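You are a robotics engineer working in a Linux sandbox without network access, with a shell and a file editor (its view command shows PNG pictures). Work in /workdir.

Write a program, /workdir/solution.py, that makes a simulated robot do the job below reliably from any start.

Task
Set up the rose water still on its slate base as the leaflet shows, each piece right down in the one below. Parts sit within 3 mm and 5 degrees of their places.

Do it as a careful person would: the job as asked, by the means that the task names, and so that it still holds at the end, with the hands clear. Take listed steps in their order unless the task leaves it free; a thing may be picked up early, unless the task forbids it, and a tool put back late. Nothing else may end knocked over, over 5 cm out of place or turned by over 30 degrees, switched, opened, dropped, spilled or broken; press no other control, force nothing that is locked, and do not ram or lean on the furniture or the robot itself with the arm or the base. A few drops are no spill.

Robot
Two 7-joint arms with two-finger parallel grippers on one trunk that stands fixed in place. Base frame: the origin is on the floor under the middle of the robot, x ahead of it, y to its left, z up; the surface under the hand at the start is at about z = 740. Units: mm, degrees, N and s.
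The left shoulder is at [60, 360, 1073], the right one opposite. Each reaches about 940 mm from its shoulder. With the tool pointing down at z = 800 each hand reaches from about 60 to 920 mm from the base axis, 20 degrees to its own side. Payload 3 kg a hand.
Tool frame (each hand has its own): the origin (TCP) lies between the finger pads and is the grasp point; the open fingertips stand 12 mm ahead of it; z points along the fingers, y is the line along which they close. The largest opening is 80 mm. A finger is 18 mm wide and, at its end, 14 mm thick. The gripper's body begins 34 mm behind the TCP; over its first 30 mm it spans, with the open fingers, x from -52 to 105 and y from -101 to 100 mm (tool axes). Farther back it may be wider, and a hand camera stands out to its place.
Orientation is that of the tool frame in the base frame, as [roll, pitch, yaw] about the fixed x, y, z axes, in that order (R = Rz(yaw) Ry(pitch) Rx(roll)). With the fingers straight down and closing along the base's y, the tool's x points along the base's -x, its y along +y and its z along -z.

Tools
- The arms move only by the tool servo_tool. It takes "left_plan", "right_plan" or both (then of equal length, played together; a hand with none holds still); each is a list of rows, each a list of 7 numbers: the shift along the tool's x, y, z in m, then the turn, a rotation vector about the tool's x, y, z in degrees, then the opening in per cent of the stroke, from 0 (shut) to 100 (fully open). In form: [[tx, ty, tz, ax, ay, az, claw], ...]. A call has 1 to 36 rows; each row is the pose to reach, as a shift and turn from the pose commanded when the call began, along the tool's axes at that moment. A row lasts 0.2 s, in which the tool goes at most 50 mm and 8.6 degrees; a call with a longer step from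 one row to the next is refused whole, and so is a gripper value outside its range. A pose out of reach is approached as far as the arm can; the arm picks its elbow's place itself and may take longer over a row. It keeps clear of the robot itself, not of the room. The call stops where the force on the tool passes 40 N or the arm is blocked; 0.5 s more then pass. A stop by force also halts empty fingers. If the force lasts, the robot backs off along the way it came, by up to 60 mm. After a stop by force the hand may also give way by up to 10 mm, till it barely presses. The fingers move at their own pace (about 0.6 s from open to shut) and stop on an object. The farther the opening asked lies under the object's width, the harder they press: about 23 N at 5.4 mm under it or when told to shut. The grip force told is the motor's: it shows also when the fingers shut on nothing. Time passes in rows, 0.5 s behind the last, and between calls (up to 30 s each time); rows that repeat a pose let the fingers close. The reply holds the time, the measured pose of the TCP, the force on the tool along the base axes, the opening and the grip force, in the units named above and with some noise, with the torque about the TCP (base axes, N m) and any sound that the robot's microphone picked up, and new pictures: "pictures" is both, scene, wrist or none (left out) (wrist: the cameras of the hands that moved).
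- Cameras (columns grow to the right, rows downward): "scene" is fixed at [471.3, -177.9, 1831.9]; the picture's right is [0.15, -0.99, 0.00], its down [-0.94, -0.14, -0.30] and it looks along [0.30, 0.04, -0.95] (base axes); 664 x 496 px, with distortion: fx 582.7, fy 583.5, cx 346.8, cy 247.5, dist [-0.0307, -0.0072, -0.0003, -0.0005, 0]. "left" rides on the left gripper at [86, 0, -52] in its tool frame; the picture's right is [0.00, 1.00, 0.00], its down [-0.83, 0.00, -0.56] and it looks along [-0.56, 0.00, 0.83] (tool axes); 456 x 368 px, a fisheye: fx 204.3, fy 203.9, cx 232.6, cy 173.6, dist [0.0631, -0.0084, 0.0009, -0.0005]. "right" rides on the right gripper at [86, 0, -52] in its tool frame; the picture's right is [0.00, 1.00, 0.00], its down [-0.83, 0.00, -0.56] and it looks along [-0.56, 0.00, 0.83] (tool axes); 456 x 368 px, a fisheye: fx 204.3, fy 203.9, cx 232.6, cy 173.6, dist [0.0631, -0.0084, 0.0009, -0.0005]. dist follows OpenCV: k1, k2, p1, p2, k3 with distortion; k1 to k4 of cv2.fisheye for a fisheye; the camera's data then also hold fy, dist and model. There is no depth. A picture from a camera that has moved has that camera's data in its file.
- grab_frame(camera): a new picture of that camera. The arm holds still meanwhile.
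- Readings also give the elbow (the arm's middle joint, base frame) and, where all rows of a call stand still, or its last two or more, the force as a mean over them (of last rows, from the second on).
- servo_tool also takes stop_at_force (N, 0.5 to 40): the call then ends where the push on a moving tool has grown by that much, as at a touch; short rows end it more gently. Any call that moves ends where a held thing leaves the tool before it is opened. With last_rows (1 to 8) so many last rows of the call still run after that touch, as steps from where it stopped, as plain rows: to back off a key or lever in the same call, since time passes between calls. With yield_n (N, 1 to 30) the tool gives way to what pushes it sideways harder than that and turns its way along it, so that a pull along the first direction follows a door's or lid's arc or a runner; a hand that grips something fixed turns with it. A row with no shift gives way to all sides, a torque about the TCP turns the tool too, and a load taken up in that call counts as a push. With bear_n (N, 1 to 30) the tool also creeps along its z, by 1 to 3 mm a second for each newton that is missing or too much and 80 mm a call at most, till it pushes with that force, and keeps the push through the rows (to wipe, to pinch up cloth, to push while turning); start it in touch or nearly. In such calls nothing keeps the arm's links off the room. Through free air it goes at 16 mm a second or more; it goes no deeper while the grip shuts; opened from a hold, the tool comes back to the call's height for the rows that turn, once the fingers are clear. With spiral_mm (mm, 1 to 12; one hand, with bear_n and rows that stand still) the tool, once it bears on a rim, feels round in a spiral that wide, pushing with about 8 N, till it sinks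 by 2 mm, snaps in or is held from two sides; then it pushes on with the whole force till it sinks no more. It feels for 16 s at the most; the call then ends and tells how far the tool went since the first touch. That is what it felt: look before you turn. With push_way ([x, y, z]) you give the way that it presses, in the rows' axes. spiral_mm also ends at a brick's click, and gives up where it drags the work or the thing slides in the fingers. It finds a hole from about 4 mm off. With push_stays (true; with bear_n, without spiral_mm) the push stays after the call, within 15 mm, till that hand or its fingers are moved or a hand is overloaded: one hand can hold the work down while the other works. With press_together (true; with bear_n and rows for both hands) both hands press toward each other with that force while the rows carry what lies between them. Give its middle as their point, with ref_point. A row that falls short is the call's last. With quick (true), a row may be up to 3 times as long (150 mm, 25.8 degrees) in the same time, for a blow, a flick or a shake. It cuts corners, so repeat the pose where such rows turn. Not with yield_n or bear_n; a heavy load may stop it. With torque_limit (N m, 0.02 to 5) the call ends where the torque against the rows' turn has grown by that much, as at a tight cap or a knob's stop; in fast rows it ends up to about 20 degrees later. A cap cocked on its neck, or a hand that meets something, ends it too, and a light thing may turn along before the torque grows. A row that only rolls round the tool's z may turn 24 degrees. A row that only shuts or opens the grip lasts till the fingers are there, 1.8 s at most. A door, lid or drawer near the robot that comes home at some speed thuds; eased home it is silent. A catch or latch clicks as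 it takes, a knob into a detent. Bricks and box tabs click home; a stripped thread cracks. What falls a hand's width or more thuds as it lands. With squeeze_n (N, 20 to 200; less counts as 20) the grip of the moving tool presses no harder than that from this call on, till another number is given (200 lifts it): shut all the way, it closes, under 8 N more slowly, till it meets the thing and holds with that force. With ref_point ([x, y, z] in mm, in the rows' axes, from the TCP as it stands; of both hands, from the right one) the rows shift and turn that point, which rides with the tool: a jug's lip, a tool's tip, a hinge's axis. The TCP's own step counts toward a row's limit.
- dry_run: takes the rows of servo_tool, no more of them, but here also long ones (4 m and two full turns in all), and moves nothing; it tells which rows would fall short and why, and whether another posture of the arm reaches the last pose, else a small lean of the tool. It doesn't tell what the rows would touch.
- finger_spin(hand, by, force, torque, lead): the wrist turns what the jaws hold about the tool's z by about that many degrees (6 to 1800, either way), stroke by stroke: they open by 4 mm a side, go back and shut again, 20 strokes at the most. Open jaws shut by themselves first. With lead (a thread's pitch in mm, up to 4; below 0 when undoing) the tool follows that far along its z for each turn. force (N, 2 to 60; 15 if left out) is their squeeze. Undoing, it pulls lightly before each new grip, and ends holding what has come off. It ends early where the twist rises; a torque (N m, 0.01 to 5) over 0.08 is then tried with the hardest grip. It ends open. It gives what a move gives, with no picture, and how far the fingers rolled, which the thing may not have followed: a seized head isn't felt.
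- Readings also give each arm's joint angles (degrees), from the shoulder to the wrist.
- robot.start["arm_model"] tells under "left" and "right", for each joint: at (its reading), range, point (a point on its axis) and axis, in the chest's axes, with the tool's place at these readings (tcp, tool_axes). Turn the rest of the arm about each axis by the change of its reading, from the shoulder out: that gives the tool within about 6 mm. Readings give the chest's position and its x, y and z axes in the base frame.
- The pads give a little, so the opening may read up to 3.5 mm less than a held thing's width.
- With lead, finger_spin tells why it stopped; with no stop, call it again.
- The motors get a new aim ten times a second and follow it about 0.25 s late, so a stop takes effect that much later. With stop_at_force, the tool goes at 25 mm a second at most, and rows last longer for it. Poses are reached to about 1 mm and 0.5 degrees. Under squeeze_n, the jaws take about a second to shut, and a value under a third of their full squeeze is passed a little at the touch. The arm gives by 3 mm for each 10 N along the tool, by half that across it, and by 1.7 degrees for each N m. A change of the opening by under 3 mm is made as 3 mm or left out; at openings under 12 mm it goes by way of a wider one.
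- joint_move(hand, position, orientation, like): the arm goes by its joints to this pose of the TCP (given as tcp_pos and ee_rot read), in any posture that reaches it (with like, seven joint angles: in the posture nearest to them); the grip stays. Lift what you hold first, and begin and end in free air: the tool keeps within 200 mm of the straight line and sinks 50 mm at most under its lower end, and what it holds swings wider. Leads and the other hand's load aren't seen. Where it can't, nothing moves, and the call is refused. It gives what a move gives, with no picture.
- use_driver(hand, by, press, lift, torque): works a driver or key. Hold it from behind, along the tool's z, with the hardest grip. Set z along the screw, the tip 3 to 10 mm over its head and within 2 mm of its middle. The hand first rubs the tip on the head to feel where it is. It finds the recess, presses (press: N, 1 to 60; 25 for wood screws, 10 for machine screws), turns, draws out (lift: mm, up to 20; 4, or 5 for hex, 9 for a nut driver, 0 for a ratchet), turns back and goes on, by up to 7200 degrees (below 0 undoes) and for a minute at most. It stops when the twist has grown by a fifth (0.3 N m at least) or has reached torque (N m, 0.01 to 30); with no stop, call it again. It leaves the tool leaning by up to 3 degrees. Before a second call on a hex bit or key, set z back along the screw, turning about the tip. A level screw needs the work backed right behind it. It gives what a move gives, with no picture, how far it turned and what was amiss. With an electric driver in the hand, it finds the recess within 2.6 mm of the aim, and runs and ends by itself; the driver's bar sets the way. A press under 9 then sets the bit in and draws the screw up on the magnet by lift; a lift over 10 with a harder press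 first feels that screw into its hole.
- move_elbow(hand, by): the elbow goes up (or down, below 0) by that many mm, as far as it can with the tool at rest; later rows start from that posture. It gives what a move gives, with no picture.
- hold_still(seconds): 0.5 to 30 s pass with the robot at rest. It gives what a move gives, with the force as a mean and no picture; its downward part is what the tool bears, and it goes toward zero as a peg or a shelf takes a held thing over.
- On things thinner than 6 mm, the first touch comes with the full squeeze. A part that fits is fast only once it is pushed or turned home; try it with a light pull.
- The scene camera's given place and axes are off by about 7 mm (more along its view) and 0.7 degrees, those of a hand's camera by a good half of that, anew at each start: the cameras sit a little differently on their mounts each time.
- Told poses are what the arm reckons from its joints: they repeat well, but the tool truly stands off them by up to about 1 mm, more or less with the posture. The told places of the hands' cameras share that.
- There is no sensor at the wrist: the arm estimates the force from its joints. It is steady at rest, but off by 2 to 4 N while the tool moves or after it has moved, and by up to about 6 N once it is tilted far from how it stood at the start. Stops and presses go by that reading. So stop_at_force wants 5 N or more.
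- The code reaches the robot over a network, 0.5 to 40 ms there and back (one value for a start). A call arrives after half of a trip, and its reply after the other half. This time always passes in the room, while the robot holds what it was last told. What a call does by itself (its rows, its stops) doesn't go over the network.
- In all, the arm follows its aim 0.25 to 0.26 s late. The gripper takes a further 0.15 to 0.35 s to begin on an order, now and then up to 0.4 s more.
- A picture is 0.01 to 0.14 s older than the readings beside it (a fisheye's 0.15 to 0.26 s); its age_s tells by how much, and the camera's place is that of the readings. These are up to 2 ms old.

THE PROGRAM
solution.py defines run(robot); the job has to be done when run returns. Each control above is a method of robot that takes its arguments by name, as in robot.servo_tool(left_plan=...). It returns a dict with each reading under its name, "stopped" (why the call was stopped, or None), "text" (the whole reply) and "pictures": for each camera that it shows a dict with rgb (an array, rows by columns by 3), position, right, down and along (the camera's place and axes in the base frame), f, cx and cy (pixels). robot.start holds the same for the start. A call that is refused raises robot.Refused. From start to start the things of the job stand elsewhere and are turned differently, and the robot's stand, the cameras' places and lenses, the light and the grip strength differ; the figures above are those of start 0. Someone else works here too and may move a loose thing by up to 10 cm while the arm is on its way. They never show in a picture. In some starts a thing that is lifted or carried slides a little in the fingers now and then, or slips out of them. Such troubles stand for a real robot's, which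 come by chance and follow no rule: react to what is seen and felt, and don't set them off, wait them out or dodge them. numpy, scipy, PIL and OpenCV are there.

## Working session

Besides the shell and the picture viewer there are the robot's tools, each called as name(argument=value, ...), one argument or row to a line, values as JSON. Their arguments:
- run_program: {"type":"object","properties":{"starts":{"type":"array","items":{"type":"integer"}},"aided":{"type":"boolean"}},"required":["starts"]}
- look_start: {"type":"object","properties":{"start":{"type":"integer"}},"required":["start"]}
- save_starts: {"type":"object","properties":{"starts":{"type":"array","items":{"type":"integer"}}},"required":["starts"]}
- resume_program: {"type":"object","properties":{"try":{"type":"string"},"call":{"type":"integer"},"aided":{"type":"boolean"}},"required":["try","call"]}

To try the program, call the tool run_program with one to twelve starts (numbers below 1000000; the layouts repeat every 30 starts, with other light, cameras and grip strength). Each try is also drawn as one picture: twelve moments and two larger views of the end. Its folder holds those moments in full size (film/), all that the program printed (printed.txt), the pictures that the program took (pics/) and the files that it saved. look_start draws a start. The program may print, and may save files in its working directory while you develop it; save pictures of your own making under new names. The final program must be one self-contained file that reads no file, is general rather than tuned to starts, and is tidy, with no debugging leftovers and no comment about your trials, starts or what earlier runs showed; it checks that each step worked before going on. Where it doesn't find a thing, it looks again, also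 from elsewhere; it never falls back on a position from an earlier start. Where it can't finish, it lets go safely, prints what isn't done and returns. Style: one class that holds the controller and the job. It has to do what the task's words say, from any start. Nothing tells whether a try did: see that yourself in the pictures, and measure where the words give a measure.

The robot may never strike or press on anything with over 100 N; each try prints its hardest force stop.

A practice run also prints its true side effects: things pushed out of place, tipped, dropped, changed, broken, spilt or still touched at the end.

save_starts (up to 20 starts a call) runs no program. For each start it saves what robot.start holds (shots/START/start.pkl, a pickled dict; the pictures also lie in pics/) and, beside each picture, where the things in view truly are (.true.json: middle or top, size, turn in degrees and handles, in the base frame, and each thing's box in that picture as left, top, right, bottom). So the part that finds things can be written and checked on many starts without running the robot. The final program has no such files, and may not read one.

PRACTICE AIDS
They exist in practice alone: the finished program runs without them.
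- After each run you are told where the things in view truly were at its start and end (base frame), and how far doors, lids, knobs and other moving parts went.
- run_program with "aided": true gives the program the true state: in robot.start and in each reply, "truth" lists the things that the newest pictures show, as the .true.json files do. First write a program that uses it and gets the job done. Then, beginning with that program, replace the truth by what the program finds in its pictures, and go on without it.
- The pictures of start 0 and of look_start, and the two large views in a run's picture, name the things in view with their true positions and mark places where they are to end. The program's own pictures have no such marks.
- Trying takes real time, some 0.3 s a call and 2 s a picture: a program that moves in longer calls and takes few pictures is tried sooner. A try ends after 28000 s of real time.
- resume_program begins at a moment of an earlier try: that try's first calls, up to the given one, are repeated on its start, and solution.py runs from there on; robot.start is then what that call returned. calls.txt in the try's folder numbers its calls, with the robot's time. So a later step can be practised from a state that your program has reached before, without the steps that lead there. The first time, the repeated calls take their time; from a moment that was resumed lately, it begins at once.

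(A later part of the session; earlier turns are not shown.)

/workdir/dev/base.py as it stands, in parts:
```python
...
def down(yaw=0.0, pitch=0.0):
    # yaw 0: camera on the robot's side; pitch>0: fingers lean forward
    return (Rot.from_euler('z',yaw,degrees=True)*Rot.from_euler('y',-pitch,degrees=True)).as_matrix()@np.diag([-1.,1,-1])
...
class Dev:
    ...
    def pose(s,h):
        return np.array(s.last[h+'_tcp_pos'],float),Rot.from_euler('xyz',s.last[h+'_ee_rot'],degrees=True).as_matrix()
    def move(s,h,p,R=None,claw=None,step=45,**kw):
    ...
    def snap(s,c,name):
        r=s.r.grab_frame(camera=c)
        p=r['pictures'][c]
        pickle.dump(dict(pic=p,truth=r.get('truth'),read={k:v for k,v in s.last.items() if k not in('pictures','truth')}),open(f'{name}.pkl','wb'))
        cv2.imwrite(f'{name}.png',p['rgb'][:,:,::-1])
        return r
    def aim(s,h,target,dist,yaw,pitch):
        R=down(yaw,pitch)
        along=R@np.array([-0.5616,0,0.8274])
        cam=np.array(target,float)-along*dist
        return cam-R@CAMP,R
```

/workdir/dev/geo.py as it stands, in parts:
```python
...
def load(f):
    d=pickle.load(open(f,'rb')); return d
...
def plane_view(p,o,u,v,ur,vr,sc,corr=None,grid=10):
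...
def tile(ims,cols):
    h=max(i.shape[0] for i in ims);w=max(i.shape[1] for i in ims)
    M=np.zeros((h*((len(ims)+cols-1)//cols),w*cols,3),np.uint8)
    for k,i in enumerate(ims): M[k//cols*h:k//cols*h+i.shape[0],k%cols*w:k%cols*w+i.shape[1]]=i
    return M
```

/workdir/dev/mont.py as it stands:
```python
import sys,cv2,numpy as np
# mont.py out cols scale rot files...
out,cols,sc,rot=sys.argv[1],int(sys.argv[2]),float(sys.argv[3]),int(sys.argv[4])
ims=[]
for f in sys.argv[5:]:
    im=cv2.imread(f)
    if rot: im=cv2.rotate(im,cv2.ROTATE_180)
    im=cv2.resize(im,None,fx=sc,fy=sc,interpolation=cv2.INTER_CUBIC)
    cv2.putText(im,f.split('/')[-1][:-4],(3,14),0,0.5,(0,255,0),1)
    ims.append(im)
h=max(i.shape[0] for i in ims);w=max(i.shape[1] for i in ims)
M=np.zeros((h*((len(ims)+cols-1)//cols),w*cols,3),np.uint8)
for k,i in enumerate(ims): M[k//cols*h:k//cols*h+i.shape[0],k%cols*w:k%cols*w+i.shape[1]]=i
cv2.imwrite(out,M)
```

View /workdir/pics/m.png

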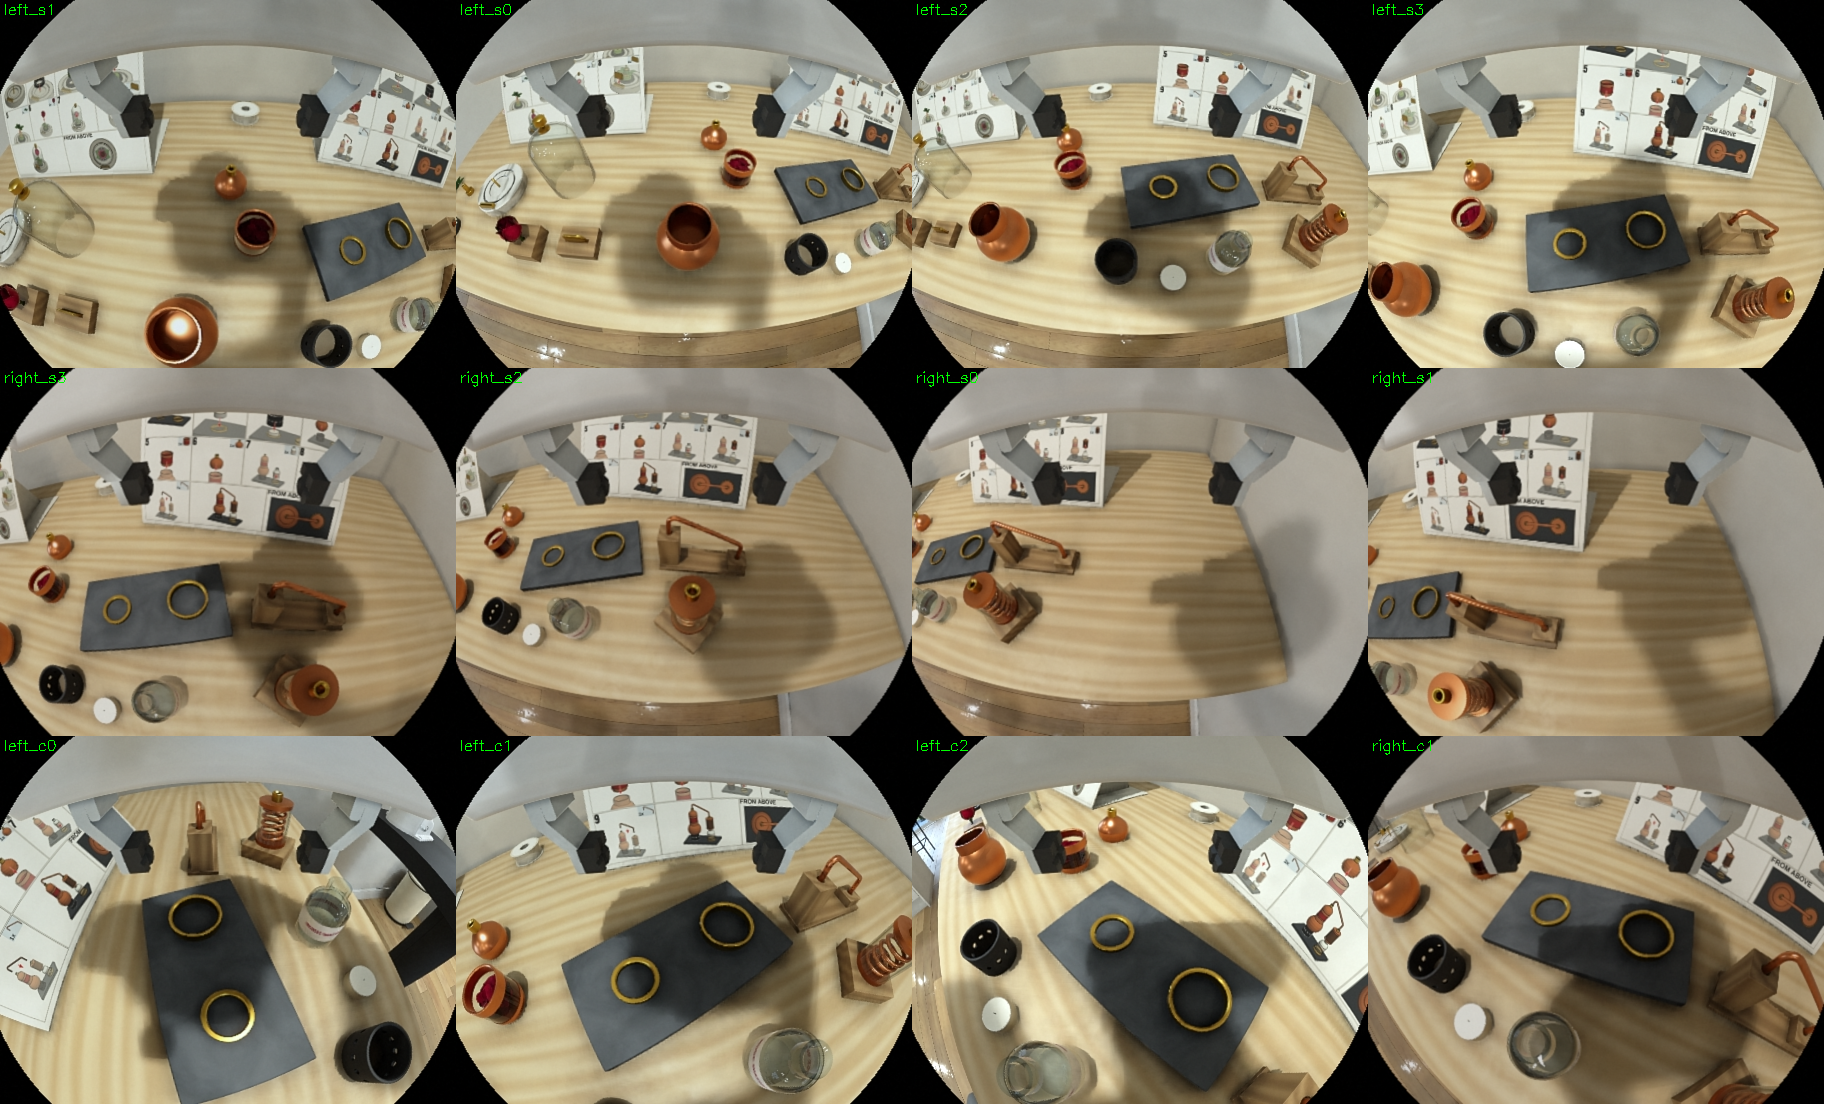

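```bash
cd /workdir; cp dev/base.py solution.py; cat >> solution.py <<'EOF'
def run(robot):
    d=Dev(robot)
    h='right'
    d.move('left',[430,360,1080],down())
    def touch(R,name,z0):
        p=np.array([720,-330,0.])
        d.move(h,p+[0,0,950],R,claw=30)
        d.move(h,p+[0,0,z0],R,step=20,stop_at_force=8)
        if not d.last['stopped']:
            p0,R0=d.pose(h)
            rows=[[*(R0.T@np.array([0,0,-0.003*k])),0,0,0,30] for k in range(1,36)]
            d.last=robot.servo_tool(right_plan=[[float(v) for v in r] for r in rows],stop_at_force=6)
        p0,R0=d.pose(h);n=R0.T@np.array([0,0,-1.])
        F=np.array(d.last[h+'_contact_force']);T=np.array(d.last[h+'_torque'])
        print(name,'h',round(p0[2]-740,1),'n',n.round(3),'F',F,'T',T,str(d.last['stopped'])[:30])
        d.move(h,p0+[0,0,60],R,step=20)
    rx=lambda a:Rot.from_euler('x',a,degrees=True).as_matrix()
    touch(down(0,0),'v',790)
    touch(down(0,30),'p30',810)
    touch(down(0,45),'p45',840)
    touch(down(0,40)@rx(20),'p40r20',860)
    touch(down(0,40)@rx(-20),'p40r-20',860)
    touch(down(0,0)@rx(35),'r35',830)
    d.move(h,[720,-330,950],down(90,0))
    d.move(h,[720,-330,950],down(170,0))
    touch(down(175,-35),'m35',800)
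    touch(down(175,-50),'m50',810)
    touch(down(175,-62),'m62',820)
    d.move(h,[720,-330,1000],down(170,0))
    d.move(h,[720,-330,1000],down(90,0))
    d.move(h,[600,-100,1060],down(0,0),claw=100)
    p,R=d.aim('left',[600,-100,1110],330,-90,100)
    print(p)
    d.move('left',[600,330,1080],down(-90,60)); d.move('left',[600,230,1090],down(-90,115))
    for k,yaw in enumerate((0,45,90,180)):
        d.move(h,[600,-100,1060],down(yaw,0)); d.snap('left',f'hand{k}')
EOF
```

```text
(no output)
```

run_program(
  starts=[4],
  aided=true,
)

```text
start 4: the program ran to its end; ended at 148 s after 51 calls; force stops 0; side effects: none; picture: runs/010_start4/film.png
truly, at the start (base frame, mm): slate base middle [727.0, 127.0, 754.0], turned -96.0 degrees; tea light middle [877.0, 199.0, 748.0], turned 24.0 degrees; stove sleeve middle [591.0, 233.0, 762.0], turned -45.0 degrees; copper boiler middle [603.0, 345.0, 786.0], turned 79.0 degrees; petal column middle [909.0, 301.0, 768.0], turned 93.0 degrees; onion head middle [777.0, 318.0, 770.0], turned 104.0 degrees; rose water bottle middle [590.0, 41.0, 782.0], turned -25.0 degrees; coil cooler middle [601.0, 135.0, 792.0], turned 3.0 degrees; swan neck pipe middle [776.0, -137.0, 802.0], turned -109.0 degrees; cooler block middle [630.0, -85.0, 753.0], turned -90.0 degrees; pipe rest middle [776.0, -137.0, 777.0], turned -109.0 degrees; name plate middle [660.0, 600.0, 765.0], turned -90.0 degrees; plate block middle [660.0, 600.0, 750.0], turned -90.0 degrees
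truly, at the end (base frame, mm): slate base middle [727.0, 127.0, 754.0], turned -96.0 degrees; tea light middle [877.0, 199.0, 748.0], turned 24.0 degrees; stove sleeve middle [591.0, 233.0, 762.0], turned -45.0 degrees; copper boiler middle [603.0, 345.0, 786.0], turned 79.0 degrees; petal column middle [909.0, 301.0, 768.0], turned 93.0 degrees; onion head middle [777.0, 318.0, 770.0], turned 104.0 degrees; rose water bottle middle [590.0, 41.0, 782.0], turned -25.0 degrees; coil cooler middle [601.0, 135.0, 792.0], turned 3.0 degrees; swan neck pipe middle [776.0, -137.0, 802.0], turned -109.0 degrees; cooler block middle [630.0, -85.0, 753.0], turned -90.0 degrees; pipe rest middle [776.0, -137.0, 777.0], turned -109.0 degrees; leaflet middle [948.0, -61.0, 873.0], turned -89.0 degrees
v h 12.4 n [ 0.003 -0.003  1.   ] F [-0.1 -1.1 -0.2] T [ 0.11  0.   -0.03] stopped in row 15 (right hand)
p30 h 15.0 n [0.503 0.002 0.864] F [ 1.8 -0.9 -0.1] T [0.17 0.07 0.03] stopped in row 20 (right hand)
p45 h 35.9 n [0.706 0.005 0.708] F [ 0.2 -1.3 -2.1] T [ 0.29 -0.34  0.13] None
p40r20 h 28.7 n [0.639 0.261 0.724] F [ 1.2 -0.3  1.4] T [0.22 0.15 0.13] stopped in row 33 (right hand)
stopped stopped in row 7 (right hand): the arm was blocked (forearm on something outside); the commanded pose is now the measured one
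short right [ 720. -330.  950.] 20.6830848762944
stopped stopped in row 3 (right hand): the arm was blocked (forearm on something outside); the commanded pose is now the measured one
short right [ 720. -330.  860.] 49.93806163639112
p40r-20 h 163.9 n [ 0.641 -0.238  0.729] F [ 1.3 -2.4 -3.6] T [ 0.5  -0.44  0.25] stopped in row 3 (right hand):
stopped stopped in row 4 (right hand): the arm was blocked (forearm on something outside); the commanded pose is now the measured one
short right [ 719.6 -306.2  963.9] 19.156722057805162
r35 h 25.0 n [-0.002  0.575  0.818] F [2.1 3.5 0.9] T [-0.31  0.1   0.11] stopped in row 24 (right hand)
m35 h 15.3 n [-0.574 -0.004  0.819] F [ 0.8 -1.  -3. ] T [ 0.23 -0.24  0.07] stopped in row 18 (right hand)
m50 h 14.9 n [-0.766 -0.003  0.643] F [ 1.6 -0.1 -1.7] T [ 0.19 -0.16  0.15] stopped in row 21 (right hand)
m62 h 56.3 n [-0.883  0.     0.469] F [ 5.  -0.1 -2.6] T [ 0.22 -0.29  0.12] None
[600.         100.43574915 973.79747502]
```

```bash
cd /workdir; cat runs/010_start4/printed.txt | tail -3; tail -30 runs/010_start4/calls.txt | cut -c1-150; python3 dev/mont.py pics/m.png 2 1.8 0 runs/010_start4/hand{0,1,2,3}.png
```

```text
m50 h 14.9 n [-0.766 -0.003  0.643] F [ 1.6 -0.1 -1.7] T [ 0.19 -0.16  0.15] stopped in row 21 (right hand)
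m62 h 56.3 n [-0.883  0.     0.469] F [ 5.  -0.1 -2.6] T [ 0.22 -0.29  0.12] None
[600.         100.43574915 973.79747502]
22 73.7 s servo_tool
23 79.0 s servo_tool
24 80.4 s servo_tool
25 83.5 s servo_tool
26 86.4 s servo_tool
27 88.1 s servo_tool
28 94.8 s servo_tool
29 98.9 s servo_tool
30 100.4 s servo_tool
31 101.9 s servo_tool
32 108.3 s servo_tool
33 112.9 s servo_tool
34 114.3 s servo_tool
35 115.8 s servo_tool
36 121.7 s servo_tool
37 124.0 s servo_tool
38 125.5 s servo_tool
39 128.1 s servo_tool
40 131.0 s servo_tool
41 134.1 s servo_tool
42 137.6 s servo_tool
43 139.8 s servo_tool
44 140.7 s servo_tool
45 140.7 s grab_frame
46 142.6 s servo_tool
47 142.7 s grab_frame
48 144.6 s servo_tool
49 144.6 s grab_frame
50 147.8 s servo_tool
51 147.8 s grab_frame
```

View /workdir/pics/m.png

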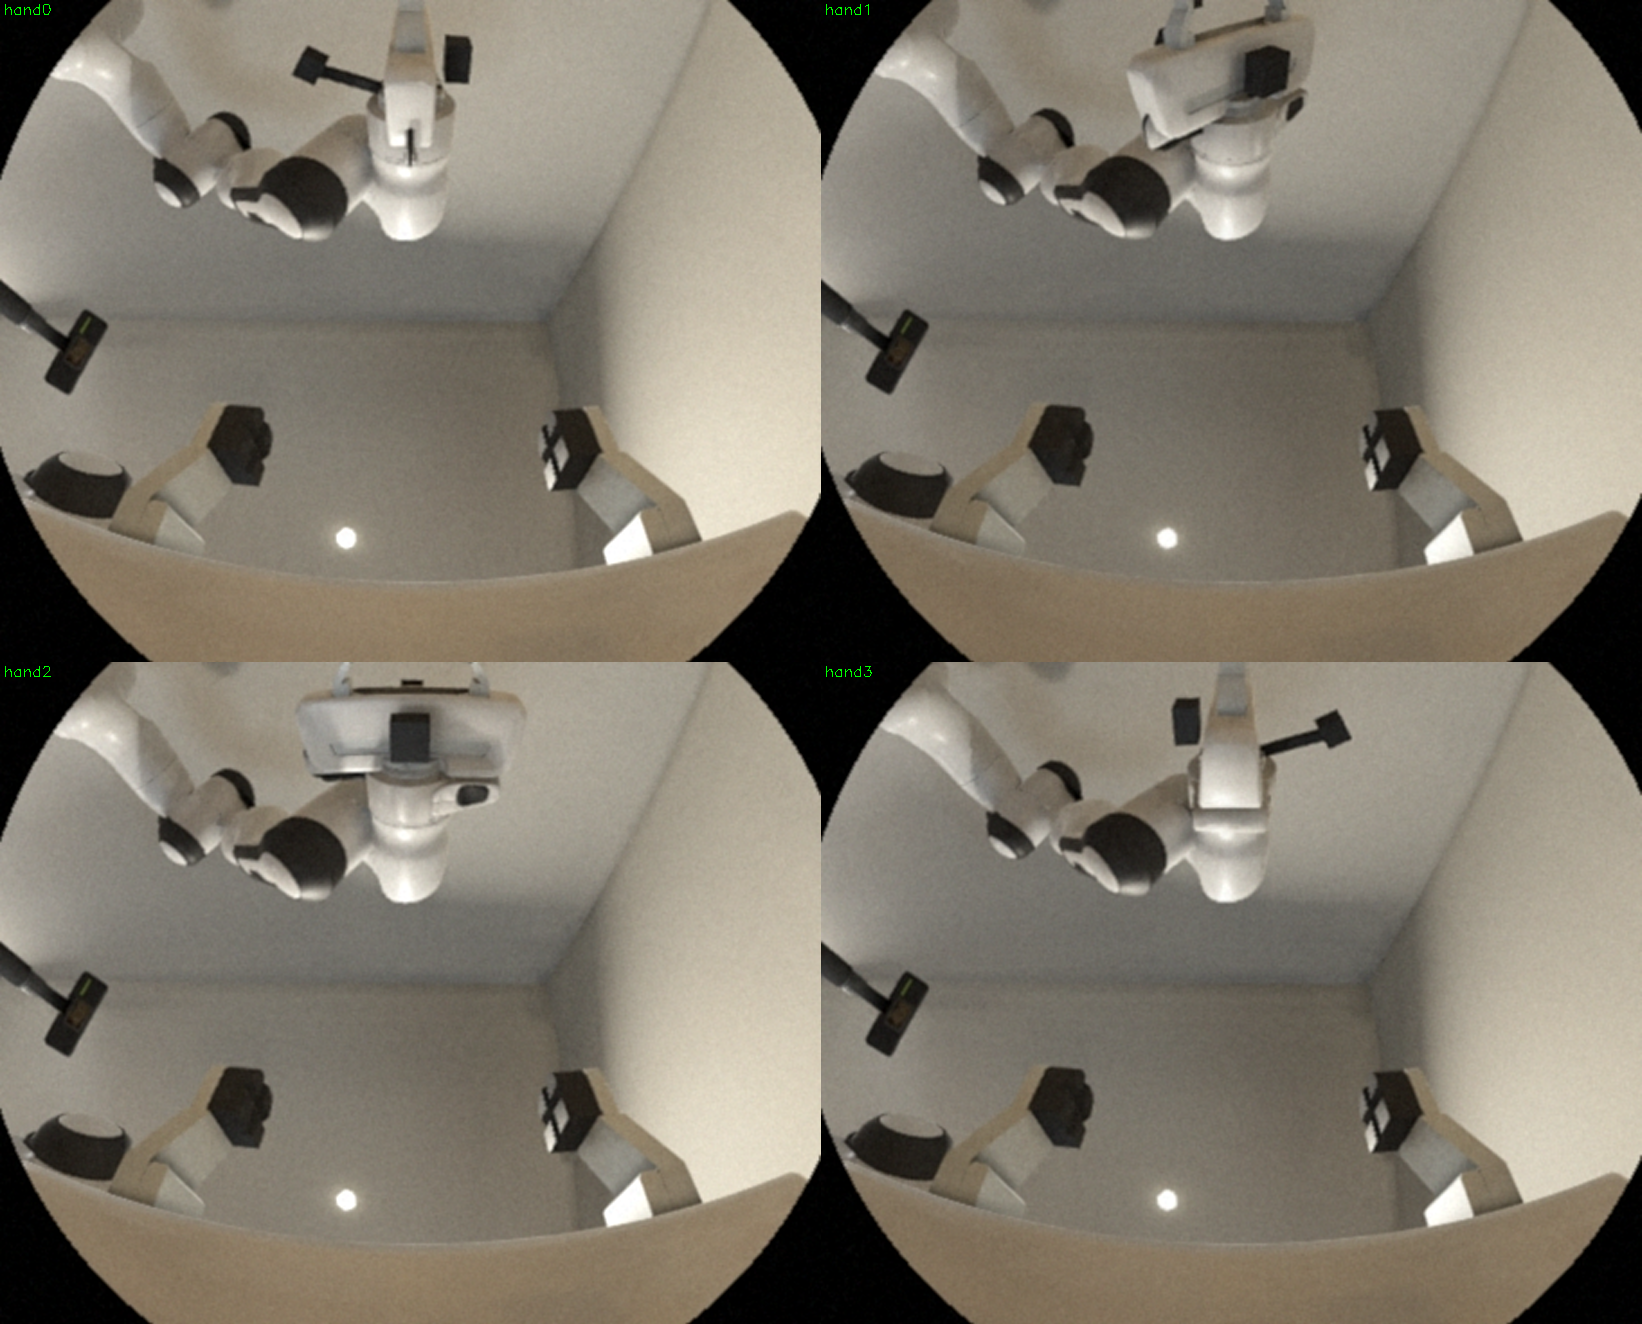

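View /workdir/runs/010_start4/film.png

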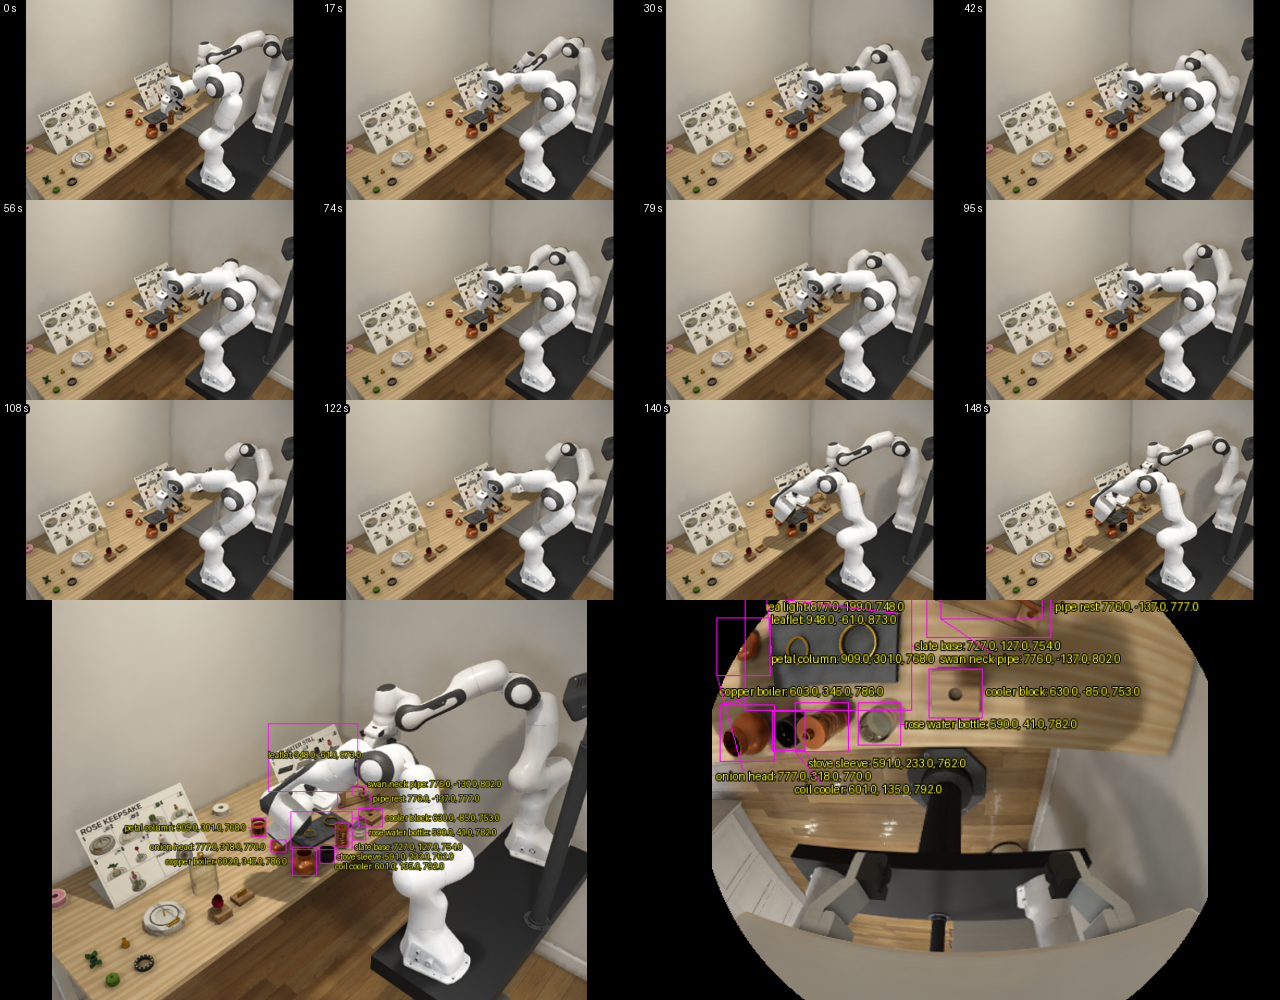

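```bash
cd /workdir/dev; cat > a8.py <<'EOF'
from geo import *
ims=[]
for k,ax in((0,0),(3,0),(2,1)):
    d=load(f'../runs/010_start4/hand{k}.pkl');r=d['read']
    p=np.array(r['right_tcp_pos']);R=Rot.from_euler('xyz',r['right_ee_rot'],degrees=True).as_matrix()
    o=p if ax==0 else p-52*R[:,0]
    ims.append(plane_view(d['pic'],o,R[:,ax],-R[:,2],(-130,130),(-20,280),2.4,grid=20))
cv2.imwrite('../pics/m.png',tile(ims,3))
ims=[]
for s in (0,1,2,4):
    d=load(f'../runs/009_start{s}/right_s0.pkl')
    ims.append(plane_view(d['pic'],[0,0,740],[0,-1,0],[1,0,0],(200,900),(450,1250),0.65,grid=100))
cv2.imwrite('../pics/m2.png',tile(ims,4))
import pickle
s=pickle.load(open('../shots/0/start.pkl','rb'));print(s.keys());print(s['arm_model']['right'])
EOF
python3 a8.py
```

```text
dict_keys(['stopped', 'text', 'time_s', 'left_tcp_pos', 'left_ee_rot', 'left_contact_force', 'left_torque', 'left_finger_gap', 'left_gripper_force', 'left_joint angles', 'left_elbow', 'right_tcp_pos', 'right_ee_rot', 'right_contact_force', 'right_torque', 'right_finger_gap', 'right_gripper_force', 'right_joint angles', 'right_elbow', 'chest position', 'chest axes', 'pictures', 'arm_model'])
{'at': [-0.4, -12.46, -0.11, 132.73, -0.03, 59.75, -0.48], 'range': [[-164.0, 164.0], [-99.0, 99.0], [-164.0, 164.0], [6.0, 174.0], [-164.0, 164.0], [-33.0, 179.0], [-209.0, 119.0]], 'point': [[60.0, -360.0, 0.0], [60.0, -360.0, 0.0], [-8.2, -359.5, 308.6], [72.4, -360.2, 326.4], [445.6, -363.5, 204.0], [445.6, -363.5, 204.0], [533.6, -364.3, 97.0]], 'axis': [[0.0, 0.0, 1.0], [0.007, 1.0, 0.0], [-0.2157, 0.0015, 0.9765], [0.0089, 1.0, 0.0004], [0.8636, -0.0074, -0.5041], [0.0086, 1.0, -0.0001], [-0.0003, -0.0001, -1.0]], 'slides': [False, False, False, False, False, False, False], 'tcp': [533.5, -364.3, -3.0], 'tool_axes':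 [[-1.0, 0.0001, 0.0003], [0.0001, 1.0, -0.0001], [-0.0003, -0.0001, -1.0]]}
```

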